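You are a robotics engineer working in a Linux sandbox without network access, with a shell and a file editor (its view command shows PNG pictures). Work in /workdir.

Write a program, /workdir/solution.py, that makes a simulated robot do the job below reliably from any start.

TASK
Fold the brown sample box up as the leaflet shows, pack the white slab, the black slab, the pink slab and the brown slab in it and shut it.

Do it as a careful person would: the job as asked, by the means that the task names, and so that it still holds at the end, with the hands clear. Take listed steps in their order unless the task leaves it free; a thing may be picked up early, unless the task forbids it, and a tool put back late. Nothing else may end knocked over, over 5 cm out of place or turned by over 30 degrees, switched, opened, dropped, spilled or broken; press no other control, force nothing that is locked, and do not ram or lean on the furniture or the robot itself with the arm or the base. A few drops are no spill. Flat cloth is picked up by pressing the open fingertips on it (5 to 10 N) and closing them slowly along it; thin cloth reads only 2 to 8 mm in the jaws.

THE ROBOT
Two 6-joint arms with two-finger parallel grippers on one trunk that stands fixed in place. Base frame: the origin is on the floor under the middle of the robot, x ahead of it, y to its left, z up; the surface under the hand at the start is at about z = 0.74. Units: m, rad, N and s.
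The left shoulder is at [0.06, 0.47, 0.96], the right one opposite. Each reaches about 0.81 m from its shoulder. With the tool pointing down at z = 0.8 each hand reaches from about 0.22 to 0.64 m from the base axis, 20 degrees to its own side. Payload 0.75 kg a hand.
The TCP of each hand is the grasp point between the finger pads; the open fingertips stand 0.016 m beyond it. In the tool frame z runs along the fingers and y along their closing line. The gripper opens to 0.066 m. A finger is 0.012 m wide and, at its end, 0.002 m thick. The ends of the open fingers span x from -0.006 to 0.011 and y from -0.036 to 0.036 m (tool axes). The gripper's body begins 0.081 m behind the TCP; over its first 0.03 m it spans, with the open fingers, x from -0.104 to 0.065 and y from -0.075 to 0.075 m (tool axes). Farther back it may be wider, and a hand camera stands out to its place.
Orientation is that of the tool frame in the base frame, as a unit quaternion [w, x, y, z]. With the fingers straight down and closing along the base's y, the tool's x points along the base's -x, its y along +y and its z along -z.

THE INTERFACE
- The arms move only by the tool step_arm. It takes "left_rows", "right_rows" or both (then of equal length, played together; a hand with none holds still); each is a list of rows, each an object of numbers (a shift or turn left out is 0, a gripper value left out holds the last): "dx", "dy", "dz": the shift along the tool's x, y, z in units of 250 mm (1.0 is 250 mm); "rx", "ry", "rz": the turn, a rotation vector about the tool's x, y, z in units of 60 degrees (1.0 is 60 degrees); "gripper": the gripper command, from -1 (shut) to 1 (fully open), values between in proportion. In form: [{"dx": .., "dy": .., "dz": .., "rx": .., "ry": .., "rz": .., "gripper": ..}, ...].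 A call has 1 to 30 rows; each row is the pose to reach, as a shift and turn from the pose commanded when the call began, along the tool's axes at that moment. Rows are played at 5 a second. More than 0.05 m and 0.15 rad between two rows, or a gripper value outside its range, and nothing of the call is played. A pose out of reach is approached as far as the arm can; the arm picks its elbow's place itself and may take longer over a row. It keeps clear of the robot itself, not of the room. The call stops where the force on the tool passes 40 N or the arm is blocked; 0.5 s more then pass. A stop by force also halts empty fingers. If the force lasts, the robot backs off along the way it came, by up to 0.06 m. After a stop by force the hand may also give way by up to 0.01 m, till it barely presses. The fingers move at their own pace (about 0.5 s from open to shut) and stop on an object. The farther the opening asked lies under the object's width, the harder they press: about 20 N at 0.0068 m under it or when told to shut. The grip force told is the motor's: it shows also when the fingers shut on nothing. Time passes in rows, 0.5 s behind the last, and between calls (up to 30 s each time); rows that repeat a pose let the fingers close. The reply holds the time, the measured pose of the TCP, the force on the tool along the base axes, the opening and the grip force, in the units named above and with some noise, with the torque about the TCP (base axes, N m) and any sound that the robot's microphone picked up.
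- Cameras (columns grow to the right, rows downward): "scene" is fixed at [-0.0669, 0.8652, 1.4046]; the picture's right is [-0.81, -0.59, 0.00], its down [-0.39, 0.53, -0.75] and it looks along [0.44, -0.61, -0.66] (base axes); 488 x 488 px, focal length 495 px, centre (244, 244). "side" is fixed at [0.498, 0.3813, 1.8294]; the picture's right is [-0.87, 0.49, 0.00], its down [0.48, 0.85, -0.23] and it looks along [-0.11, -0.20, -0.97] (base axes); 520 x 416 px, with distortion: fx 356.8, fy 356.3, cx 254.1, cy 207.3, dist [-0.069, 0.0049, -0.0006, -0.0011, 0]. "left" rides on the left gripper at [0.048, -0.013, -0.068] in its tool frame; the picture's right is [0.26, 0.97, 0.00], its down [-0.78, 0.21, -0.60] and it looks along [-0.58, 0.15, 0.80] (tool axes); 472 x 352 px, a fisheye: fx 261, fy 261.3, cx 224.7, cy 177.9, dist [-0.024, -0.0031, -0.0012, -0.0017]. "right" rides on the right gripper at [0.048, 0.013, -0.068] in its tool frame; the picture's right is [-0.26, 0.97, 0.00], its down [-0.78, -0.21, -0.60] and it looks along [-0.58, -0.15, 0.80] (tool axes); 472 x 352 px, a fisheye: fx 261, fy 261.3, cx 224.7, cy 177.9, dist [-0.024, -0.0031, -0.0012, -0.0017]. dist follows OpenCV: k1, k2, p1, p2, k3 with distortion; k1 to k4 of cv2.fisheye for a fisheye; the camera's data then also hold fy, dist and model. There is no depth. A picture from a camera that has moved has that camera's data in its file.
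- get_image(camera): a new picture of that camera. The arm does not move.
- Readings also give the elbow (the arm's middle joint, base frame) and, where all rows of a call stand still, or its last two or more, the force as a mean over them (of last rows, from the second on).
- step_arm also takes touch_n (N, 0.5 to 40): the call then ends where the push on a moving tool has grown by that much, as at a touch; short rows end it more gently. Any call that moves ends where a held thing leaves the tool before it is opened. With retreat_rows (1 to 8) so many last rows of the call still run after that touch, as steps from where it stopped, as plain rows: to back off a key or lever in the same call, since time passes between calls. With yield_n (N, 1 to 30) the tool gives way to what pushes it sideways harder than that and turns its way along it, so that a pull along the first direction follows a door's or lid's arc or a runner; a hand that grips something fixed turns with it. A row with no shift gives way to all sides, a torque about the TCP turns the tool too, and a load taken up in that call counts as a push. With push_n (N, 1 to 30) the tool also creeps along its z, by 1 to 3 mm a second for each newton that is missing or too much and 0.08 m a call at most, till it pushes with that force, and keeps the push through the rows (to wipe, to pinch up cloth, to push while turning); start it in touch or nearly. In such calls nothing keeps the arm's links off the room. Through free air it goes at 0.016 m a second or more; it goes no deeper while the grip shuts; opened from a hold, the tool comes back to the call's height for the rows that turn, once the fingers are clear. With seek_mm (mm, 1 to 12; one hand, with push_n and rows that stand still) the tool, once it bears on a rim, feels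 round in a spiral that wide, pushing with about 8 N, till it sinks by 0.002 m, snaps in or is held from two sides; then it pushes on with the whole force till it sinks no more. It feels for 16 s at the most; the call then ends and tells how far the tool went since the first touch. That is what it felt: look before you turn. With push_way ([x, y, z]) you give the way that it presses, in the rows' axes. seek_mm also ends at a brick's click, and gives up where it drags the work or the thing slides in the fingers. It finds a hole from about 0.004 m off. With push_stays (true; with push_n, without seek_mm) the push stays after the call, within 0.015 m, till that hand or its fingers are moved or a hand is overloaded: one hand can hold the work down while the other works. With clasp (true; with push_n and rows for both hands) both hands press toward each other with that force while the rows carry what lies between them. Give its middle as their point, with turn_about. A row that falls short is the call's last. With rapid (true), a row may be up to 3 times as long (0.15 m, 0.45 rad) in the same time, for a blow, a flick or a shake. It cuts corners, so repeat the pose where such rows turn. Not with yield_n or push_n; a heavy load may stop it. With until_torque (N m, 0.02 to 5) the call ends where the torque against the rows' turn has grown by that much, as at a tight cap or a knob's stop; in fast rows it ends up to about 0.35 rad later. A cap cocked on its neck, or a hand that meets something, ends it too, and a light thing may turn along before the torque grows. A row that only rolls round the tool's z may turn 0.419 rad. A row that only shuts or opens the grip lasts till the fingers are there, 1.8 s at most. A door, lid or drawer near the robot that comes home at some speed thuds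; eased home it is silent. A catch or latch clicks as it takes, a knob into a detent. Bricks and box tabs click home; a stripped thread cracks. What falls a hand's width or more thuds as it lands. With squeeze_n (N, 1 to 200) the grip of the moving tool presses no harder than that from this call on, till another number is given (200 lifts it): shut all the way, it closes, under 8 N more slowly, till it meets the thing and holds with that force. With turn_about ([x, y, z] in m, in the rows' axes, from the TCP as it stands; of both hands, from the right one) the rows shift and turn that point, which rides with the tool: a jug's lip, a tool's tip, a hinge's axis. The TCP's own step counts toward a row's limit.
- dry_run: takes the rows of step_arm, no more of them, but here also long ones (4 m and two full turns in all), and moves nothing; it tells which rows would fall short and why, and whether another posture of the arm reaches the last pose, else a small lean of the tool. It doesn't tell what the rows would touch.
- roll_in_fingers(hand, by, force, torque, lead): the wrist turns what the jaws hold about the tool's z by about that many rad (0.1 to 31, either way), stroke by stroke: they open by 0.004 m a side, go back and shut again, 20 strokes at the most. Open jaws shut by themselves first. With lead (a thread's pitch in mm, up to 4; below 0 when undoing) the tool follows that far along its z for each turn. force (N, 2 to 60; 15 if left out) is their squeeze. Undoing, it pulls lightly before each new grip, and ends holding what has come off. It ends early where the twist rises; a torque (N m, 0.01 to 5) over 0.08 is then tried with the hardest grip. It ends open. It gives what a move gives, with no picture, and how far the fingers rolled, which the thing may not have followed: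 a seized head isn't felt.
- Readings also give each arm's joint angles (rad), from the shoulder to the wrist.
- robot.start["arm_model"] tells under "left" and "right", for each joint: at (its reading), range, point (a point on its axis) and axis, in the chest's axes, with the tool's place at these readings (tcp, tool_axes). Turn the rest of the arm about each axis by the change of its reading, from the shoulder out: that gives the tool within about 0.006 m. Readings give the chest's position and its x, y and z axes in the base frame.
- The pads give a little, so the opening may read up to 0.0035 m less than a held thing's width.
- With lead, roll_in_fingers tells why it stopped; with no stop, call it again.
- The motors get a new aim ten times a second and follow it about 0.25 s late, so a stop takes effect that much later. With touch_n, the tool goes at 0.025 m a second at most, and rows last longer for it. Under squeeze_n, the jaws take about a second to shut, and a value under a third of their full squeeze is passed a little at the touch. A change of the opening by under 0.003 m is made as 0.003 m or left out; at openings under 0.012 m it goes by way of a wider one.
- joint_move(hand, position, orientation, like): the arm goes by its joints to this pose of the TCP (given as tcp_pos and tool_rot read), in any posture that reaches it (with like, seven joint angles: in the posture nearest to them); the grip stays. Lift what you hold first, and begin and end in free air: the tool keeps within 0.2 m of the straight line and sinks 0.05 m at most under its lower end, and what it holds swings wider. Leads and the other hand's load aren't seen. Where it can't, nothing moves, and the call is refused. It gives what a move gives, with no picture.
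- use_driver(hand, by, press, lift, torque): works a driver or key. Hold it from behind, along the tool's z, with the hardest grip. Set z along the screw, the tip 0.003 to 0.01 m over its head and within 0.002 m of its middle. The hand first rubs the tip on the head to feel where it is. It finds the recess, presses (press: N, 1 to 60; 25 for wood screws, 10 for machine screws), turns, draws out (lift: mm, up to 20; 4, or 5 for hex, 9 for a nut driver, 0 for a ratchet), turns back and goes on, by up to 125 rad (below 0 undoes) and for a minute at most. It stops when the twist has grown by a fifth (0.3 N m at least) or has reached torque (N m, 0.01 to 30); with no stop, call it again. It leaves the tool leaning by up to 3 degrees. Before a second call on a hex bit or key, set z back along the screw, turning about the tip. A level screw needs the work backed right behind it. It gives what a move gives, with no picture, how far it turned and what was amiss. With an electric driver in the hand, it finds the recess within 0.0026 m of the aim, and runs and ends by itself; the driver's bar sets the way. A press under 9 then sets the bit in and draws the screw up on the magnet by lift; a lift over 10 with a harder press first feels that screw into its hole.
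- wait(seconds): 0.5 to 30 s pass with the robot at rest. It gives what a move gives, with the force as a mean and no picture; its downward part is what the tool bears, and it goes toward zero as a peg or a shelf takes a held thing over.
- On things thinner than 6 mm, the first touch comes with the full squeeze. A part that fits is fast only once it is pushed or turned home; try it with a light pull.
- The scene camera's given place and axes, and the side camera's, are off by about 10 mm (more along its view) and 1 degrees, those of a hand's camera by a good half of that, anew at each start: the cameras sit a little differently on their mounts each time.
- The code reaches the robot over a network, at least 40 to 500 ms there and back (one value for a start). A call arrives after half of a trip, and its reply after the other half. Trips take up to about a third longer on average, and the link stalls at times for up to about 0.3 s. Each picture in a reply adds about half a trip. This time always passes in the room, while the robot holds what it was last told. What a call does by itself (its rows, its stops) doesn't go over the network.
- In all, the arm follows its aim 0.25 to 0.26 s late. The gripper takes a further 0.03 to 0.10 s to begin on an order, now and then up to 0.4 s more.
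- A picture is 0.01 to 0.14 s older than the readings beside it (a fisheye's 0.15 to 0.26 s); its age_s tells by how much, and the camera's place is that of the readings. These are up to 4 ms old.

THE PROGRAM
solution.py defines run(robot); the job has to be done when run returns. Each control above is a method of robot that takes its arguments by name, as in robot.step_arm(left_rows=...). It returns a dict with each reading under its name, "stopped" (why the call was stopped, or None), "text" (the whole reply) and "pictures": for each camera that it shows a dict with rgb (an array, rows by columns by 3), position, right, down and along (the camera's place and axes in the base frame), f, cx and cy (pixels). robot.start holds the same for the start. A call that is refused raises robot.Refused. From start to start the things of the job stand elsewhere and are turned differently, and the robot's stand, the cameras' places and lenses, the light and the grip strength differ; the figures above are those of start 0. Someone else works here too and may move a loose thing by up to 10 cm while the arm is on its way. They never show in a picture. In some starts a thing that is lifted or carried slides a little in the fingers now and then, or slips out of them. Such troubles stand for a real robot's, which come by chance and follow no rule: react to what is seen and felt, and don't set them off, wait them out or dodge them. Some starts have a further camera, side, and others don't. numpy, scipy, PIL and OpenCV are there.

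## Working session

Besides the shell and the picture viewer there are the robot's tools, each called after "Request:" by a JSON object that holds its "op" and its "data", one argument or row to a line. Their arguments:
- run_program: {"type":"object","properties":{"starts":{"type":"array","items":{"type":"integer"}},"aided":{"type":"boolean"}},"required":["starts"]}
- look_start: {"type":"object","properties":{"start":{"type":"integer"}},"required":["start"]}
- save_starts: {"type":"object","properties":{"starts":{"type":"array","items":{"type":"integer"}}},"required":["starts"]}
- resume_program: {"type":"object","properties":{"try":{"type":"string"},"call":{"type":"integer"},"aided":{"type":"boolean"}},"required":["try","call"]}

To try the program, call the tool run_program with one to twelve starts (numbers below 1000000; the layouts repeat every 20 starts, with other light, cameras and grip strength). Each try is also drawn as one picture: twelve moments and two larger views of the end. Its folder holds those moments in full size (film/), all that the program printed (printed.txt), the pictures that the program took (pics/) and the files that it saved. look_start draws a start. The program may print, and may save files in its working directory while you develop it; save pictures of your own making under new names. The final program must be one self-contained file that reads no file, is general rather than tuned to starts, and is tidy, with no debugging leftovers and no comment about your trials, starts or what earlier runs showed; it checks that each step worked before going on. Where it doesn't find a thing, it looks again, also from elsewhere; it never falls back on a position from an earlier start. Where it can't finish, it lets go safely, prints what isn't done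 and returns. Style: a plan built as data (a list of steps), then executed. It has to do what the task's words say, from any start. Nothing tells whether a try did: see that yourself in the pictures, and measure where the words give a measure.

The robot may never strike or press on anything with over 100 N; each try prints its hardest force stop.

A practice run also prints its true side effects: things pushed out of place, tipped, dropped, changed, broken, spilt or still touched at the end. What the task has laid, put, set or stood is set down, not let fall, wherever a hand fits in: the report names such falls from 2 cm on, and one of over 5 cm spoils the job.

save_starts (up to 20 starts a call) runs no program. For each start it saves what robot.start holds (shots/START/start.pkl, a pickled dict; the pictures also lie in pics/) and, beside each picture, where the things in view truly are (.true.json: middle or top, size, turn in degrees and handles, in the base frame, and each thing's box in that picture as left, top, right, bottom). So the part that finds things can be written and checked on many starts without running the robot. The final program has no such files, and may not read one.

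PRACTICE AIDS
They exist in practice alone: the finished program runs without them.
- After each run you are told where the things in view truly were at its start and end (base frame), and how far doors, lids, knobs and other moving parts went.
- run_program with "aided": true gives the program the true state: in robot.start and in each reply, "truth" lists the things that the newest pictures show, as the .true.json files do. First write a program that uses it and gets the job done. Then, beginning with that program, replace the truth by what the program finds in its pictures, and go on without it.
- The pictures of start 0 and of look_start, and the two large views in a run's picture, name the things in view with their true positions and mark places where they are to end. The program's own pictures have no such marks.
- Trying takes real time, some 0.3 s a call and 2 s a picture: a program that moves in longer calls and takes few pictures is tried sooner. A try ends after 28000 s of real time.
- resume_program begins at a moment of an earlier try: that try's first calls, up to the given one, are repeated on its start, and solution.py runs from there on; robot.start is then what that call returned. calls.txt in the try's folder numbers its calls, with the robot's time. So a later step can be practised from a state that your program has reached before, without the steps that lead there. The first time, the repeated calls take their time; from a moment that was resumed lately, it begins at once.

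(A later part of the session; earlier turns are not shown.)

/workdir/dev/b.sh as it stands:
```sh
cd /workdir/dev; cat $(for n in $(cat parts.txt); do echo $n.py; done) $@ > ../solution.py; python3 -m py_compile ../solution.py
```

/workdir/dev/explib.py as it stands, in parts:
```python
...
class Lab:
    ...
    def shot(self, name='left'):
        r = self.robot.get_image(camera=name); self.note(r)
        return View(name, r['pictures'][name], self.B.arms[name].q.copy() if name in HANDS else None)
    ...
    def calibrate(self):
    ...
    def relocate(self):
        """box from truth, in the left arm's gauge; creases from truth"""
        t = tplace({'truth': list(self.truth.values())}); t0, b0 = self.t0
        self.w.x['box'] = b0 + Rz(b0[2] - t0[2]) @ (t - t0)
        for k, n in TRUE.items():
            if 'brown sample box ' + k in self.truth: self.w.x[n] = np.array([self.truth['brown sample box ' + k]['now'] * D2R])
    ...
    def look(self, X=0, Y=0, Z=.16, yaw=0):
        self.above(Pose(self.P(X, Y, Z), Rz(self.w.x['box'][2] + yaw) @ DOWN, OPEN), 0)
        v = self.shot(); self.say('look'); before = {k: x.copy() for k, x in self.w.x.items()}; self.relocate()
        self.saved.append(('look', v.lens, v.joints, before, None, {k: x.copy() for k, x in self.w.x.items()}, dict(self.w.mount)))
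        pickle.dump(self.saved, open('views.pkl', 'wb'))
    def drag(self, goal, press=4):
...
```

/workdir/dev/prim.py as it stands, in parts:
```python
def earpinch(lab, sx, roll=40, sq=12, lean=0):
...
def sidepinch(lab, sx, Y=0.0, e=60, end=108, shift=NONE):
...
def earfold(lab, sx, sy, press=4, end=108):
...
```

Request:
{"op": "run_program", "data": {
  "starts": [11],
  "aided": true
}}

```text
start 11: the program ran to its end; ended at 194 s after 108 calls; force stops 0; side effects: none; picture: runs/015_start11/film.png
truly, at the start (base frame, m): brown sample box middle [0.375, 0.269, 0.741], turned 1.0 degrees; white slab middle [0.456, -0.212, 0.759], turned 10.0 degrees; brown sample box inside top [0.375, 0.271, 0.743], turned 1.0 degrees; black slab middle [0.545, -0.199, 0.759], turned 5.0 degrees; pink slab middle [0.441, -0.108, 0.759], turned 7.0 degrees; brown slab middle [0.53, -0.095, 0.759], turned 12.0 degrees; sample job board middle [0.493, -0.154, 0.744], turned 8.0 degrees; brown sample box inner wall middle [0.379, 0.09, 0.741], turned to 0.0 degrees (shut 90.0, open 0.0); brown sample box front wall middle [0.378, 0.147, 0.741], turned to -0.0 degrees (shut 90.0, open 0.0); brown sample box left side middle [0.257, 0.266, 0.741], turned to 0.0 degrees (shut 90.0, open 0.0); brown sample box wall top middle [0.378, 0.118, 0.741], turned to -0.0 degrees (shut 90.0, open 0.0); brown sample box left front ear middle [0.261, 0.144, 0.741], turned to -0.0 degrees (shut 90.0, open 0.0); brown sample box right side middle [0.492, 0.272, 0.741], turned to 0.0 degrees (shut 90.0, open 0.0); brown sample box right front ear middle [0.495, 0.15, 0.741], turned to -0.0 degrees (shut 90.0, open 0.0); brown sample box back wall middle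 [0.371, 0.391, 0.741], turned to -0.0 degrees (shut 90.0, open 0.0); brown sample box left back ear middle [0.255, 0.388, 0.741], turned to 0.0 degrees (shut 90.0, open 0.0)
truly, at the end (base frame, m): brown sample box middle [0.374, 0.263, 0.742], turned 0.0 degrees; white slab middle [0.456, -0.212, 0.759], turned 10.0 degrees; brown sample box inside top [0.374, 0.265, 0.743], turned 0.0 degrees; black slab middle [0.545, -0.199, 0.759], turned 5.0 degrees; pink slab middle [0.441, -0.108, 0.759], turned 7.0 degrees; brown slab middle [0.53, -0.095, 0.759], turned 12.0 degrees; brown sample box left back ear middle [0.257, 0.385, 0.742], turned to 0.0 degrees (shut 90.0, open 0.0); brown sample box back wall middle [0.374, 0.386, 0.742], turned to -0.0 degrees (shut 90.0, open 0.0); brown sample box left side middle [0.257, 0.263, 0.742], turned to 0.0 degrees (shut 90.0, open 0.0); brown sample box left lid wing middle [0.266, 0.506, 0.742], turned to 0.0 degrees (shut 90.0, open 0.0); brown sample box lid middle [0.373, 0.503, 0.741], turned to 0.0 degrees (shut 90.0, open 0.0); brown sample box right back ear middle [0.491, 0.385, 0.742], turned to 0.0 degrees (shut 90.0, open 0.0); brown sample box left front ear middle [0.257, 0.14, 0.742], turned to 0.0 degrees (shut 90.0, open 0.0); brown sample box right lid wing middle [0.48, 0.506, 0.742], turned to 0.0 degrees (shut 90.0, open 0.0); brown sample box right side middle [0.491, 0.264, 0.742], turned to 0.0 degrees (shut 90.0, open 0.0); brown sample box lid flap middle [0.373, 0.615, 0.742], turned to 0.0 degrees (shut 90.0, open 0.0)
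truly, parts that move: brown sample box inner wall turns from 90 (shut) to 0 (open) degrees: 0 at the start, 0 to 0 on the way, -0 at the end; brown sample box front wall turns from 90 (shut) to 0 (open) degrees: -0 at the start, -0 to -0 on the way, 0 at the end; brown sample box left side turns from 90 (shut) to 0 (open) degrees: 0 at the start, 0 to 0.2 on the way, 0 at the end; brown sample box wall top turns from 90 (shut) to 0 (open) degrees: -0 at the start, -0 to -0 on the way, -0 at the end; brown sample box left front ear turns from 90 (shut) to 0 (open) degrees: -0 at the start, -0 to -0 on the way, 0 at the end; brown sample box right side turns from 90 (shut) to 0 (open) degrees: 0 at the start, 0 to 0 on the way, 0 at the end; brown sample box right front ear turns from 90 (shut) to 0 (open) degrees: -0 at the start, -0 to -0 on the way, 0 at the end; brown sample box back wall turns from 90 (shut) to 0 (open) degrees: -0 at the start, -0 to -0 on the way, -0 at the end
dy; short by 0.006 m and 0.017 rad)
seat     e[0 0 0] r[0. 0. 0.] F[ 3 -2  7] g65.8/0 | box 374,263,742 y0 t0  
out of reach, approached as far as the arm can: row 1 (row 1: the arm would meet the robot's body; short by 0.007 m and 0.017 rad)
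close    e[0 0 0] r[0. 0. 0.] F[-3  4  4] g49.8/0 | box 374,263,742 y0 t0  
{'sq': 10, 'press': 15}
see q0.68 moved[-0.5 -0.1 -0.6] err[-0.5 -0.1 -0.6] wob[0.1 0.  0.6][-0.5 -0.2  0.1] 
out of reach, approached as far as the arm can: row 2 (row 2: the arm would meet the robot's body; short by 0.003 m and 0.0 rad)
seat     e[0 0 0] r[0. 0. 0.] F[ 2 -2  6] g65.8/0 | box 374,263,742 y0 t0  
out of reach, approached as far as the arm can: row 1 (row 1: the arm would meet the robot's body; short by 0.007 m and 0.017 rad)
close    e[0 0 0] r[0. 0. 0.] F[ 2 -2  5] g48.6/0 | box 374,263,742 y0 t0  
see q0.72 moved[-0.6 -1.1 -0.5] err[-0.6 -1.1 -0.5] wob[0.1 0.2 0.7][-0.8 -0.   0.1] 
out of reach, approached as far as the arm can: row 2 (row 2: the arm would meet the robot's body; short by 0.003 m and 0.0 rad)
seat     e[0 0 0] r[0. 0. 0.] F[-1  0  8] g54.4/0 | box 374,263,742 y0 t0  
out of reach, approached as far as the arm can: row 1 (row 1: the arm would meet the robot's body; short by 0.004 m and 0.017 rad)
close    e[0 0 0] r[0. 0. 0.] F[0 2 4] g39.4/0 | box 374,263,742 y0 t0  
see q0.69 moved[-0.2 -1.  -0.3] err[-0.2 -1.  -0.3] wob[0.  0.2 0.5][-0.9 -0.1  0.1] 
out of reach, approached as far as the arm can: row 2 (row 2: the arm would meet the robot's body; short by 0.004 m and 0.0 rad)
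seat     e[0 0 0] r[0. 0. 0.] F[ 4 -1  7] g54.4/0 | box 374,263,742 y0 t0  
out of reach, approached as far as the arm can: row 1 (row 1: the arm would meet the robot's body; short by 0.005 m and 0.017 rad)
close    e[0 0 0] r[0. 0. 0.] F[ 6 -1  5] g37.6/0 | box 374,263,742 y0 t0  
see q0.74 moved[-0.5 -1.  -0.5] err[-0.5 -1.  -0.5] wob[0.1 0.2 0.8][-0.8 -0.1  0.1] 
out of reach, approached as far as the arm can: row 2 (row 2: the arm would meet the robot's body; short by 0.004 m and 0.0 rad)
seat     e[0 0 0] r[0. 0. 0.] F[0 2 6] g54.4/0 | box 374,263,742 y0 t0  
out of reach, approached as far as the arm can: row 1 (row 1: the arm would meet the robot's body; short by 0.005 m and 0.0 rad)
close    e[0 0 0] r[0. 0. 0.] F[ 2 -1  5] g45.6/0 | box 374,263,742 y0 t0  
roll     e[ 1 -1  3] r[-1.3  0.  -0.2] F[-10   2   4] g15.6/0 | box 374,263,742 y0 t0  
off      e[0 2 3] r[-1.  -0.2  0.3] F[ -2  -1 -10] g10.2/0 | box 374,263,742 y0 t0
```

```bash
cd /workdir && head -n 40 runs/015_start11/printed.txt | cut -c1-150
```

```text
calib q0.82 [  0.   -7.2  -2.9  35.   34.1 -10.8   0.1  -0.5  -3.9] [-2.8  3.3  0.7]
drag     e[-3 -4  0] r[ 0.2  0.7 -1.3] F[-11   2  12] g66.0/0 | box 401,267,742 y3 t0  
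look     e[ 0 -5  1] r[ 0.1  0.  -0.6] F[-1  2 -7] g66.0/0 | box 403,268,742 y3 t0  
{}
see q0.68 moved[-0.4 -0.3 -0.2] err[-0.4 -0.3 -0.2] wob[0.1 0.  0.6][-0.5 -0.1  0. ] 
seat     e[0 0 0] r[ 0.1 -0.3 -0. ] F[ 4 -3 21] g65.6/0 | box 403,268,741 y3 t0  
close    e[1 1 0] r[-0.  -0.2 -0.1] F[ 2 -1 20] g58.0/7 | box 400,267,741 y3 t0 S-=0 
roll     e[ 5  0 -2] r[ 0.2 -0.9 -0.6] F[ 1  2 18] g42.4/0 | box 398,267,742 y3 t0 S-=0 
off      e[ 0 -1 -2] r[ 0.4 -0.4  0.1] F[-2  0 -9] g30.0/0 | box 393,266,742 y2 t0 S-=0 
{'pushn': False}
see q0.63 moved[ 0.2  0.1 -0.4] err[ 0.2  0.1 -0.4] wob[-0. -0.  0.][-0.3 -0.1  0. ] 
seat     e[-1  2 -1] r[ 0.4  0.3 -0.1] F[ 1  0 27] g65.6/0 | box 393,266,741 y2 t0 S-=0 
close    e[ 1  1 -1] r[ 0.2 -0.2 -0.1] F[ 2  1 22] g57.6/5 | box 391,266,741 y2 t0  
roll     e[ 4  2 -2] r[-0.1 -0.6 -0.7] F[-3  6 12] g43.6/1 | box 389,265,741 y2 t0  
off      e[0 0 0] r[ 0.2 -0.1 -0.1] F[-2  1 -9] g30.4/0 | box 385,265,742 y1 t0  
{'sq': 5, 'press': 10}
see q0.65 moved[-0.7 -0.4 -0.3] err[-0.7 -0.4 -0.3] wob[0.1 0.1 0.6][-0.5 -0.1  0. ] 
seat     e[0 0 0] r[ 0.1 -0.1 -0.4] F[ 0  1 16] g66.0/0 | box 385,264,741 y1 t0  
close    e[1 0 0] r[ 0.2 -0.1 -0.4] F[ 2  4 16] g58.8/7 | box 382,264,741 y1 t0 S-=0 
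roll     e[ 5  1 -2] r[-0.1 -0.5 -0.7] F[-1  4 11] g41.0/0 | box 379,264,741 y1 t0  
off      e[ 1  1 -2] r[ 0.4 -0.2 -0.2] F[ -1   0 -10] g30.4/0 | box 374,263,742 y0 t0  
{'tilt0': 3.4}
see q0.71 moved[-0.5  0.1 -0.5] err[-0.5  0.1 -0.5] wob[ 0.1 -0.   0.8][-0.6 -0.2  0. ] 
out of reach, approached as far as the arm can: row 2 (row 2: the arm would meet the robot's body; short by 0.006 m and 0.017 rad)
seat     e[0 0 0] r[0. 0. 0.] F[ 3 -2  7] g65.8/0 | box 374,263,742 y0 t0  
out of reach, approached as far as the arm can: row 1 (row 1: the arm would meet the robot's body; short by 0.007 m and 0.017 rad)
close    e[0 0 0] r[0. 0. 0.] F[-3  4  4] g49.8/0 | box 374,263,742 y0 t0  
{'sq': 10, 'press': 15}
see q0.68 moved[-0.5 -0.1 -0.6] err[-0.5 -0.1 -0.6] wob[0.1 0.  0.6][-0.5 -0.2  0.1] 
out of reach, approached as far as the arm can: row 2 (row 2: the arm would meet the robot's body; short by 0.003 m and 0.0 rad)
seat     e[0 0 0] r[0. 0. 0.] F[ 2 -2  6] g65.8/0 | box 374,263,742 y0 t0  
out of reach, approached as far as the arm can: row 1 (row 1: the arm would meet the robot's body; short by 0.007 m and 0.017 rad)
close    e[0 0 0] r[0. 0. 0.] F[ 2 -2  5] g48.6/0 | box 374,263,742 y0 t0  
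see q0.72 moved[-0.6 -1.1 -0.5] err[-0.6 -1.1 -0.5] wob[0.1 0.2 0.7][-0.8 -0.   0.1] 
out of reach, approached as far as the arm can: row 2 (row 2: the arm would meet the robot's body; short by 0.003 m and 0.0 rad)
seat     e[0 0 0] r[0. 0. 0.] F[-1  0  8] g54.4/0 | box 374,263,742 y0 t0  
out of reach, approached as far as the arm can: row 1 (row 1: the arm would meet the robot's body; short by 0.004 m and 0.017 rad)
close    e[0 0 0] r[0. 0. 0.] F[0 2 4] g39.4/0 | box 374,263,742 y0 t0  
see q0.69 moved[-0.2 -1.  -0.3] err[-0.2 -1.  -0.3] wob[0.  0.2 0.5][-0.9 -0.1  0.1] 
out of reach, approached as far as the arm can: row 2 (row 2: the arm would meet the robot's body; short by 0.004 m and 0.0 rad)
```

```bash
cd /workdir/dev && cat > exp_g.py <<'EOF'

def run(robot):
    lab = Lab(robot); lab.calibrate()
    lab.drag([.425, .28, 0]); lab.look()
    for sq in (15, 10, 7, 5):
        earpinch(lab, -1, roll=17, sq=sq); lab.shot(); lab.relocate()
    earpinch(lab, -1, roll=45, sq=15); lab.look()
    if lab.w.x['side-'][0] < .2: return
    sidepinch(lab, -1, e=68, shift=np.array([-.06, 0, 0])); lab.look()
    earpinch(lab, 1, lean=.3, roll=45, sq=15); lab.look()
    if lab.w.x['side+'][0] < .2: return
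    sidepinch(lab, 1, e=68, Y=.02, shift=np.array([.03, 0, 0])); lab.look()
    earfold(lab, 1, -1); lab.look()
    earfold(lab, -1, -1, press=0); lab.look()
EOF
sh b.sh exp_g.py
```

```text
(no output)
```

Request:
{"op": "run_program", "data": {
  "starts": [11],
  "aided": true
}}

```text
start 11: the program ran to its end; ended at 216 s after 105 calls; force stops 0; side effects: none; picture: runs/016_start11/film.png
truly, at the start (base frame, m): brown sample box middle [0.375, 0.269, 0.741], turned 1.0 degrees; white slab middle [0.456, -0.212, 0.759], turned 10.0 degrees; brown sample box inside top [0.375, 0.271, 0.743], turned 1.0 degrees; black slab middle [0.545, -0.199, 0.759], turned 5.0 degrees; pink slab middle [0.441, -0.108, 0.759], turned 7.0 degrees; brown slab middle [0.53, -0.095, 0.759], turned 12.0 degrees; sample job board middle [0.493, -0.154, 0.744], turned 8.0 degrees; brown sample box inner wall middle [0.379, 0.09, 0.741], turned to 0.0 degrees (shut 90.0, open 0.0); brown sample box front wall middle [0.378, 0.147, 0.741], turned to -0.0 degrees (shut 90.0, open 0.0); brown sample box left side middle [0.257, 0.266, 0.741], turned to 0.0 degrees (shut 90.0, open 0.0); brown sample box wall top middle [0.378, 0.118, 0.741], turned to -0.0 degrees (shut 90.0, open 0.0); brown sample box left front ear middle [0.261, 0.144, 0.741], turned to -0.0 degrees (shut 90.0, open 0.0); brown sample box right side middle [0.492, 0.272, 0.741], turned to 0.0 degrees (shut 90.0, open 0.0); brown sample box right front ear middle [0.495, 0.15, 0.741], turned to -0.0 degrees (shut 90.0, open 0.0); brown sample box back wall middle [0.371, 0.391, 0.741], turned to -0.0 degrees (shut 90.0, open 0.0); brown sample box left back ear middle [0.255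, 0.388, 0.741], turned to 0.0 degrees (shut 90.0, open 0.0)
truly, at the end (base frame, m): brown sample box middle [0.437, 0.263, 0.742], turned 9.0 degrees; white slab middle [0.456, -0.212, 0.759], turned 10.0 degrees; brown sample box inside top [0.437, 0.265, 0.743], turned 9.0 degrees; black slab middle [0.545, -0.199, 0.759], turned 5.0 degrees; pink slab middle [0.441, -0.108, 0.759], turned 7.0 degrees; brown slab middle [0.53, -0.095, 0.759], turned 12.0 degrees; brown sample box left side middle [0.322, 0.246, 0.749], turned to 16.5 degrees (shut 90.0, open 0.0); brown sample box back wall middle [0.419, 0.384, 0.742], turned to -0.6 degrees (shut 90.0, open 0.0); brown sample box right side middle [0.553, 0.281, 0.744], turned to 5.9 degrees (shut 90.0, open 0.0); brown sample box front wall middle [0.455, 0.142, 0.742], turned to 0.9 degrees (shut 90.0, open 0.0); brown sample box left back ear middle [0.304, 0.367, 0.75], turned to 1.0 degrees (shut 90.0, open 0.0); brown sample box wall top middle [0.46, 0.114, 0.742], turned to 0.3 degrees (shut 90.0, open 0.0); brown sample box left front ear middle [0.341, 0.125, 0.749], turned to 0.9 degrees (shut 90.0, open 0.0); brown sample box right back ear middle [0.535, 0.401, 0.745], turned to 0.5 degrees (shut 90.0, open 0.0); brown sample box right front ear middle [0.571, 0.16, 0.745], turned to 0.9 degrees (shut 90.0, open 0.0); brown sample box inner wall middle [0.464, 0.086, 0.743], turned to 0.2 degrees (shut 90.0, open 0.0)
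truly, parts that move: brown sample box inner wall turns from 90 (shut) to 0 (open) degrees: 0 at the start, 0 to 0.2 on the way, 0.2 at the end; brown sample box front wall turns from 90 (shut) to 0 (open) degrees: -0 at the start, -0 to 0.9 on the way, 0.9 at the end; brown sample box left side turns from 90 (shut) to 0 (open) degrees: 0 at the start, -0.4 to 40.6 on the way, 16.5 at the end; brown sample box wall top turns from 90 (shut) to 0 (open) degrees: -0 at the start, -0 to 0.3 on the way, 0.3 at the end; brown sample box left front ear turns from 90 (shut) to 0 (open) degrees: -0 at the start, -0 to 1.3 on the way, 0.9 at the end; brown sample box right side turns from 90 (shut) to 0 (open) degrees: 0 at the start, 0 to 5.9 on the way, 5.9 at the end; brown sample box right front ear turns from 90 (shut) to 0 (open) degrees: -0 at the start, -0 to 1.1 on the way, 0.9 at the end; brown sample box back wall turns from 90 (shut) to 0 (open) degrees: -0 at the start, -1.3 to 0.3 on the way, -0.6 at the end
0 S+=1 FE-=1 FLAP=0 W-=0 W+=0 
roll     e[1 0 0] r[-0.2  0.1 -0.1] F[-9  3  3] g32.2/0 | box 415,263,742 y6 t0 S+=1 FE-=1 FLAP=0 W-=0 W+=0 
off      e[ 0  1 -1] r[-0.   0.1  0.1] F[ -3   0 -10] g10.4/0 | box 415,263,742 y6 t0 S+=1 FE-=1 FLAP=0 W-=0 W+=0 
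see q0.67 moved[ 0.8 -1.1 -0.4] err[ 0.8 -1.1 -0.4] wob[-0.1  0.2  0.5][-0.6  0.   0. ] 
seat     e[0 0 1] r[-0.1 -0.1  0.1] F[-2  3 24] g54.0/0 | box 415,263,742 y6 t0 S+=1 FE-=1 FLAP=0 W-=0 W+=0 
close    e[ 0  1 -1] r[ 0.1  0.  -0.3] F[ 2  2 11] g44.6/16 | box 413,263,742 y6 t0 S+=1 FE-=1 FLAP=0 W-=0 W+=0 
roll     e[ 1 -1  2] r[-0.8 -0.  -0.3] F[-12   2   5] g44.4/16 | box 416,259,748 y6 t3 S-=40 S+=1 FE-=1 BE-=-2 BW=0 LID=0 FLAP=0 W-=0 W+=1 
off      e[-1 -1  1] r[-0.4  0.8 -0.2] F[-3  0 -8] g50.4/0 | box 414,260,742 y7 t0 S-=16 S+=1 FE-=1 BE-=1 FLAP=0 W-=0 W+=1 
look     e[-4  1 -3] r[ 0.1  0.6 -0.7] F[ 13 -11  -2] g65.6/0 | box 414,260,742 y7 t0 S-=16 S+=1 FE-=1 FE+=1 BE-=1 FW=0 WT=0 IW=0 FLAP=0 W-=0 W+=1 
pinch    e[ 4 -3  2] r[-0.5 -0.4  0.4] F[ 0  1 -9] g0.0/0 | box 433,265,742 y8 t0 S-=16 S+=1 FE-=0 FE+=1 BE-=1 FW=0 WT=0 IW=0 FLAP=0 W-=0 W+=1 
fold     e[ 3 -5  0] r[-1.2 -0.9  0.1] F[-8  7  4] g0.0/0 | box 433,265,742 y8 t0 S-=16 S+=1 FE-=0 FE+=1 BE-=1 FW=0 WT=0 IW=0 FLAP=0 W-=0 W+=1 
off      e[ 2 -4 -2] r[-1.  -0.6 -0.2] F[-1  0 -9] g30.0/0 | box 433,265,742 y8 t0 S-=16 S+=1 FE-=0 FE+=1 BE-=1 FW=0 WT=0 IW=0 FLAP=0 W-=0 W+=1 
look     e[ 1 -4  1] r[-0.9 -0.6 -0.1] F[-9  7  0] g64.0/0 | box 433,265,742 y8 t0 S-=16 S+=1 FE-=0 FE+=1 BE-=1 FW=0 WT=0 IW=0 FLAP=0 W-=0 W+=1 
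see q0.43 moved[-3.2  0.8 -0.6] err[-3.2  0.8 -0.6] wob[ 0.5 -0.1 -1.7][0.4 0.9 0.2] 
seat     e[0 2 1] r[ 0.1 -0.2  0. ] F[ 3  2 19] g55.2/1 | box 433,265,742 y8 t0 S-=16 S+=1 FE-=0 FE+=1 BE-=1 FW=0 WT=0 IW=0 FLAP=0 W-=0 W+=1 
close    e[-2  2 -1] r[ 0.3 -0.  -0.2] F[ 2  2 16] g44.6/15 | box 432,265,742 y8 t0 S-=16 FE-=0 FE+=1 BE-=1 FW=0 WT=0 IW=0 FLAP=0 W-=0 W+=1 
stopped in row 10 (left hand): the held thing left the tool; the commanded pose is now the measured one
roll     e[0 0 0] r[0. 0. 0.] F[ 1  0 -2] g18.6/0 | box 437,263,742 y9 t0 S-=16 S+=5 FE-=0 FE+=0 BE-=1 BE+=0 FW=0 WT=0 IW=0 BW=0 LID=0 FLAP=0 W-=1 W+=1 
off      e[-1  0 -9] r[-0.1  0.8  0.1] F[12 -3 -9] g10.4/0 | box 437,263,742 y9 t0 S-=16 S+=5 FE-=0 FE+=0 BE-=1 BE+=0 FW=0 WT=0 IW=0 BW=0 LID=0 FLAP=0 W-=1 W+=1 
look     e[0 0 0] r[0. 0. 0.] F[-12   8  -2] g65.6/0 | box 437,263,742 y9 t0 S-=16 S+=5 FE-=0 FE+=0 BE-=1 BE+=0 FW=0 WT=0 IW=0 BW=0 LID=0 FLAP=0 W-=1 W+=1
```

```bash
cd /workdir && head -n -18 runs/016_start11/printed.txt | cut -c1-150
```

```text
calib q0.83 [-0.4 -3.4 -4.8 35.5 33.5 -9.5  0.1 -0.4 -3.1] [-2.5  3.   0.8]
drag     e[-2 -5  0] r[ 0.4  0.4 -0.7] F[-14   4  12] g66.0/0 | box 419,267,741 y5 t0  
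look     e[ 0 -4 -1] r[ 0.3  0.  -0.4] F[ 0  2 -7] g66.0/0 | box 421,267,741 y5 t0  
see q0.69 moved[ 0.2 -0.2 -0.7] err[ 0.2 -0.2 -0.7] wob[-0.  0.  1.][-0.5  0.   0.1] 
seat     e[0 0 0] r[ 0.1 -0.2 -0.4] F[ 7 -1 20] g52.8/0 | box 421,267,741 y5 t0  
close    e[-1  0  0] r[ 0.3 -0.2 -0.4] F[ 2 -1 19] g44.8/16 | box 418,268,742 y5 t0  
roll     e[ 1 -1  1] r[ 0.1 -0.3 -0.7] F[-9  3  5] g44.6/16 | box 420,266,746 y5 t2 S-=14 S+=1 BE-=0 BW=0 W+=0 
off      e[ 0  2 -1] r[ 0.1 -0.1 -0.6] F[ -2   0 -10] g49.6/0 | box 424,265,742 y5 t0 S-=0 S+=1 FE-=0 BE-=0 BW=0 LID=0 W+=0 
see q0.69 moved[ 0.1 -0.7 -0.7] err[ 0.1 -0.7 -0.7] wob[-0.   0.1  1.1][-0.6 -0.   0.1] 
seat     e[0 1 0] r[ 0.  -0.1 -0.2] F[ 2 -1 16] g52.8/0 | box 424,265,742 y5 t0 S-=0 S+=1 FE-=0 BE-=0 BW=0 LID=0 W+=0 
close    e[-1  1  0] r[ 0.3 -0.1 -0.2] F[ 2 -1 19] g45.2/10 | box 421,265,742 y5 t0 S-=0 S+=1 FE-=0 BW=0 LID=0 W+=0 
roll     e[1 0 0] r[-0.4 -0.4 -0.5] F[-10   3   4] g45.0/9 | box 423,263,746 y5 t2 S-=13 S+=1 FE-=0 BE-=0 BW=0 W+=0 
off      e[ 0 -1  0] r[-0.   0.1 -0.4] F[ -1  -1 -10] g49.8/0 | box 420,265,742 y6 t0 S-=1 S+=1 FE-=1 BE-=0 BW=0 LID=0 FLAP=0 W-=0 W+=0 
see q0.71 moved[-0.5 -0.9 -0.8] err[-0.5 -0.9 -0.8] wob[0.1 0.1 0.1][-0.8 -0.2  0.1] 
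seat     e[-1  1  1] r[ 0.3 -0.1  0.4] F[-8  7 24] g52.2/0 | box 420,265,741 y6 t0 S-=0 S+=1 FE-=1 FLAP=0 W-=0 W+=0 
close    e[1 0 1] r[-0.1 -0.3  0.2] F[-3  5 22] g44.4/10 | box 419,264,741 y6 t0 S-=0 S+=1 FE-=1 FLAP=0 W-=0 W+=0 
stopped in row 3 (left hand): the held thing left the tool; the commanded pose is now the measured one
roll     e[0 0 0] r[0. 0. 0.] F[ 1 -1  1] g17.8/0 | box 417,264,741 y6 t0 S+=1 FE-=1 FLAP=0 W-=0 W+=0 
off      e[-2  1  3] r[ 0.2 -0.7 -0.1] F[ -1   0 -11] g9.8/0 | box 417,264,741 y6 t0 S+=1 FE-=1 FLAP=0 W-=0 W+=0 
see q0.76 moved[ 0.3 -1.5 -0.5] err[ 0.3 -1.5 -0.5] wob[-0.1  0.2  0.1][-0.6 -0.1  0.1] 
seat     e[2 0 2] r[-0.1 -0.5  0. ] F[ 0  1 21] g53.4/0 | box 417,264,742 y6 t0 S+=1 FE-=1 FLAP=0 W-=0 W+=0 
close    e[3 0 2] r[-0.2 -0.6  0. ] F[ 0  3 22] g48.0/8 | box 416,263,742 y6 t0 S+=1 FE-=1 FLAP=0 W-=0 W+=0 
roll     e[1 0 0] r[-0.2  0.1 -0.1] F[-9  3  3] g32.2/0 | box 415,263,742 y6 t0 S+=1 FE-=1 FLAP=0 W-=0 W+=0 
```

```bash
cd /workdir && ls dev runs && wc -l dev/*.py
```

```text
dev:
007_start11.pkl
007_start4.pkl
all.py
armerr.py
armfit.py
avg.npz
b.sh
cam.py
chroma.py
exp_a.py
exp_b.py
exp_c.py
exp_d.py
exp_e.py
exp_f.py
exp_fric.py
exp_g.py
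explib.py
fingfit.py
kin.py
lg.py
m.py
motion.py
motion_old.py
outline.py
parts.txt
prim.py
t_cal.py
t_start.py
t_top.py
vis0.py
vision.py

runs:
002_start0
003_start0
003_start1
004_start1
005_start1
006_start11
007_start11
007_start4
008_start11
009_start11
010_start11
011_start11
012_start11
013_start11
014_start11
015_start11
016_start11
    3 dev/all.py
   54 dev/armerr.py
   16 dev/armfit.py
   31 dev/cam.py
   15 dev/chroma.py
   30 dev/exp_a.py
   37 dev/exp_b.py
   17 dev/exp_c.py
   25 dev/exp_d.py
   25 dev/exp_e.py
   17 dev/exp_f.py
   34 dev/exp_fric.py
   14 dev/exp_g.py
  132 dev/explib.py
   38 dev/fingfit.py
   96 dev/kin.py
    6 dev/lg.py
   19 dev/m.py
  138 dev/motion.py
  114 dev/motion_old.py
   16 dev/outline.py
   72 dev/prim.py
   28 dev/t_cal.py
   13 dev/t_start.py
   12 dev/t_top.py
   92 dev/vis0.py
  324 dev/vision.py
 1418 total
```

```bash
cd /workdir/dev && cat kin.py motion.py
```

```text
import math
import re
from collections import namedtuple
from types import SimpleNamespace

import cv2
import numpy as np
from scipy.ndimage import gaussian_filter1d, minimum_filter1d
from scipy.optimize import least_squares
from scipy.spatial.transform import Rotation

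SHOULDER = {"left": np.array([0.06, 0.47, 0.96]), "right": np.array([0.06, -0.47, 0.96])}
UPPER, FORE, HAND, CRANK = 0.3059, 0.300, 0.1997, 0.1959
LIMITS = np.array([[-3.05, 3.05], [-1.81, 1.22], [0.04, 3.10], [-3.05, 3.05], [-1.83, 2.19], [-3.05, 3.05]])
EX, EY, EZ = np.eye(3)


def rot(v):
    return Rotation.from_rotvec(v).as_matrix()


def rotvec(R):
    return Rotation.from_matrix(R).as_rotvec()


def Rx(a):
    c, s = math.cos(a), math.sin(a)
    return np.array([[1, 0, 0], [0, c, -s], [0, s, c]])


def Ry(a):
    c, s = math.cos(a), math.sin(a)
    return np.array([[c, 0, s], [0, 1, 0], [-s, 0, c]])


def Rz(a):
    c, s = math.cos(a), math.sin(a)
    return np.array([[c, -s, 0], [s, c, 0], [0, 0, 1]])


def chain(hand, q):
    """TCP place, tool axes, and the joints' points and axes; q: six angles in the arm's own signs."""
    R1 = Rz(q[0])
    p0 = SHOULDER[hand]
    elbow = p0 + R1 @ Ry(q[1] + CRANK)[:, 2] * UPPER
    R3 = R1 @ Ry(q[1] + q[2])
    wrist = elbow + R3[:, 2] * FORE
    R4 = R3 @ Rz(q[3])
    R6 = R4 @ Ry(q[4]) @ Rz(q[5])
    points = np.array([p0, p0, elbow, wrist, wrist, wrist])
    axes = np.array([EZ, R1[:, 1], R1[:, 1], R3[:, 2], R4[:, 1], R6[:, 2]])
    return wrist + R6[:, 2] * HAND, R6, points, axes


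def fk(hand, q):
    return chain(hand, q)[:2]


def jacobian(hand, q):
    p, _, points, axes = chain(hand, q)
    return np.vstack([np.cross(axes, p - points).T, axes.T])


def ik(hand, p, R, near=None):
    """Elbow-up joint angles for a pose, the wrist as near to `near` as can be; None if out of reach."""
    w = p - R[:, 2] * HAND - SHOULDER[hand]
    d = np.linalg.norm(w)
    if d > UPPER + FORE - 0.001:
        return None
    q0 = math.atan2(w[1], w[0])
    lean = math.atan2(math.hypot(w[0], w[1]), w[2])
    q1 = lean - math.acos((UPPER ** 2 + d * d - FORE ** 2) / (2 * UPPER * d)) - CRANK
    q2 = math.pi - math.acos((UPPER ** 2 + FORE ** 2 - d * d) / (2 * UPPER * FORE)) + CRANK
    M = (Rz(q0) @ Ry(q1 + q2)).T @ R
    q4 = math.atan2(math.hypot(M[0, 2], M[1, 2]), M[2, 2])
    q3, q5 = math.atan2(M[1, 2], M[0, 2]), math.atan2(M[2, 1], -M[2, 0])
    near = np.zeros(6) if near is None else near
    options = []
    for a, b, c in ((q3, q4, q5), (q3 + math.pi, -q4, q5 + math.pi)):
        a, c = (a + math.pi) % (2 * math.pi) - math.pi, (c + math.pi) % (2 * math.pi) - math.pi
        q = np.array([q0, q1, q2, a, b, c])
        if np.all(q >= LIMITS[:, 0]) and np.all(q <= LIMITS[:, 1]):
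            options.append(q)
    return min(options, key=lambda q: np.sum((q - near)[3:] ** 2), default=None)


SIGNS = {"left": np.array([-1, 1, 1, -1, 1, -1]), "right": np.array([1, 1, 1, 1, 1, 1])}


def joints_of(reply, hand):
    return np.delete(np.array(reply[hand + "_joint angles"], float), 2) * SIGNS[hand]


def pose_of(reply, hand):
    w, x, y, z = reply[hand + "_tool_rot"]
    return np.array(reply[hand + "_tcp_pos"], float), Rotation.from_quat([x, y, z, w]).as_matrix()


# ---------------------------------------------------------------- moving

TIP, TIP_X, OPEN = 0.016, 0.0027, 0.066
HANDS = ("left", "right")
SAG = np.array([0.0005, -0.019, -0.006, 0.0, 0.0, 0.0])
FRICTION = np.array([0.003, 0.0165, 0.0085, 0.0033, 0.0045, 0.0038])
STIFFNESS = np.array([80.0, 180.0, 330.0, 20.0, 50.0, 20.0])
ROW_KEYS = ("dx", "dy", "dz", "rx", "ry", "rz")
NONE = np.zeros(3)

Pose = namedtuple("Pose", "p R gap push", defaults=(NONE,))
Row = namedtuple("Row", "q gap push side command")


class Failed(Exception):
    """A step could not be done."""


def unit(v):
    return np.asarray(v, float) / np.linalg.norm(v)


def between(a, b, step, turn):
    """Poses from a to b, without a."""
    w = rotvec(b.R @ a.R.T)
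    n = max(1, math.ceil(max(np.linalg.norm(b.p - a.p) / step, np.linalg.norm(w) / turn,
                             np.linalg.norm(b.push - a.push) / 5) - 1e-6))
    return [Pose(a.p + (b.p - a.p) * s, rot(w * s) @ a.R, a.gap + (b.gap - a.gap) * s, a.push + (b.push - a.push) * s)
            for s in np.arange(1, n + 1) / n]


class Arm:
    """One arm's aim, and the command that makes its soft joints come to rest on that aim."""

    def __init__(self, hand, reply, world):
        self.hand, self.world = hand, world
        self.read(reply)
        self.side, self.bias = np.zeros(6), np.zeros(6)
        self.grip, self.fix = self.gap, (np.eye(3), NONE)
        self.resync()

    def read(self, reply):
        self.q = joints_of(reply, self.hand)
        self.gap = reply[self.hand + "_finger_gap"]
        self.force = np.array(reply[self.hand + "_wrist_force"])

    def resync(self):
        """In free air: takes the command to be the one that explains the readings."""
        self.aim_q, self.push, self.lost = self.q.copy(), NONE, False
        self.command = fk(self.hand, self.q + SAG + FRICTION * self.side + self.bias)

    def pose_at(self, q, gap, push=NONE):
        error = self.world.x[self.hand]
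        p, R = fk(self.hand, q + error[:6])
        return Pose(self.fix[0] @ (p + error[6:]) + self.fix[1], self.fix[0] @ R, gap, push)

    @property
    def now(self):
        return self.pose_at(self.q, self.gap)

    @property
    def aim(self):
        return self.pose_at(self.aim_q, self.grip, self.push)

    def solve(self, pose, near):
        error = self.world.x[self.hand]
        q = ik(self.hand, self.fix[0].T @ (pose.p - self.fix[1]) - error[6:], self.fix[0].T @ pose.R, near)
        if q is None:
            raise Failed("the %s hand cannot reach %s" % (self.hand, pose.p.round(3)))
        return q - error[:6]

    def plan(self, path, step, turn, by_joints):
        """The rows along the path: straight between its poses, or straight in the joints."""
        last, rows = self.aim, [Row(self.aim_q, self.grip, self.push, self.side, self.command)]
        for goal in path:
            for pose in [goal] if by_joints else between(last, goal, step, turn):
                old = rows[-1]
                q = self.solve(pose, np.zeros(6) if by_joints else old.q)
                count = math.ceil(max(np.abs(q - old.q).max() / (0.1 if by_joints else 0.2), 0.5))
                while True:
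                    new = [old]
                    for s in np.arange(1, count + 1) / count:
                        new.append(self.row(new[-1], *(a + (b - a) * s for a, b in zip(old, (q, pose.gap, pose.push)))))
                    if all(np.linalg.norm(a.command[0] - b.command[0]) < 0.047
                           and np.linalg.norm(rotvec(a.command[1] @ b.command[1].T)) < 0.14
                           for a, b in zip(new, new[1:])) or count > 200:
                        break
                    count += 1
                rows += new[1:]
            last = goal
        return rows[1:]

    def row(self, last, q, gap, push):
        side = np.clip(last.side + (q - last.q) / 0.002, -1, 1)
        load = jacobian(self.hand, q).T @ np.r_[push, np.cross(fk(self.hand, q)[1][:, 2] * TIP, push)]
        return Row(q, gap, push, side, fk(self.hand, q + SAG + FRICTION * side + self.bias + load / STIFFNESS))


class Body:
    """Moves both arms along paths of poses."""

    def __init__(self, robot, world):
        self.robot, self.reply = robot, robot.start
        self.arms = {hand: Arm(hand, robot.start, world) for hand in HANDS}

    def take(self, reply):
        self.reply = reply
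        for arm in self.arms.values():
            arm.read(reply)

    def play(self, hand, path, step=0.025, turn=0.11, by_joints=False, **options):
        """Follows the path; returns why the robot stopped or fell short, or None."""
        arm = self.arms[hand]
        plan = arm.plan(path, step, turn, by_joints)
        for first in range(0, len(plan), 30):
            part, (p0, R0) = plan[first:first + 30], arm.command
            rows = [dict(zip(ROW_KEYS, np.r_[R0.T @ (p - p0) / 0.25, rotvec(R0.T @ R) / math.radians(60)].tolist()),
                         gripper=float(np.clip(2 * gap / OPEN - 1, -1, 1))) for _, gap, _, _, (p, R) in part]
            self.take(self.robot.step_arm(**{hand + "_rows": rows}, **options))
            short = re.search(r"out of reach.*", self.reply["text"])
            stopped = self.reply["stopped"] or (short and short.group(0))
            found = re.search(r"row (\d+)", self.reply["stopped"] or "")
            arm.aim_q, arm.grip, arm.push, arm.side, arm.command = part[
                min(int(found.group(1)), len(part)) - 1 if found else -1]
            if stopped:
                arm.resync()
                arm.lost = True
                return stopped
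        return None

    def trim(self, hand, gain=0.8):
        """In free air: learns what is left between aim and reading."""
        arm = self.arms[hand]
        if arm.lost:
            arm.resync()
        arm.bias = arm.bias + gain * np.clip(arm.aim_q - arm.q, -0.04, 0.04) * (np.abs(arm.side) > 0.9)
```

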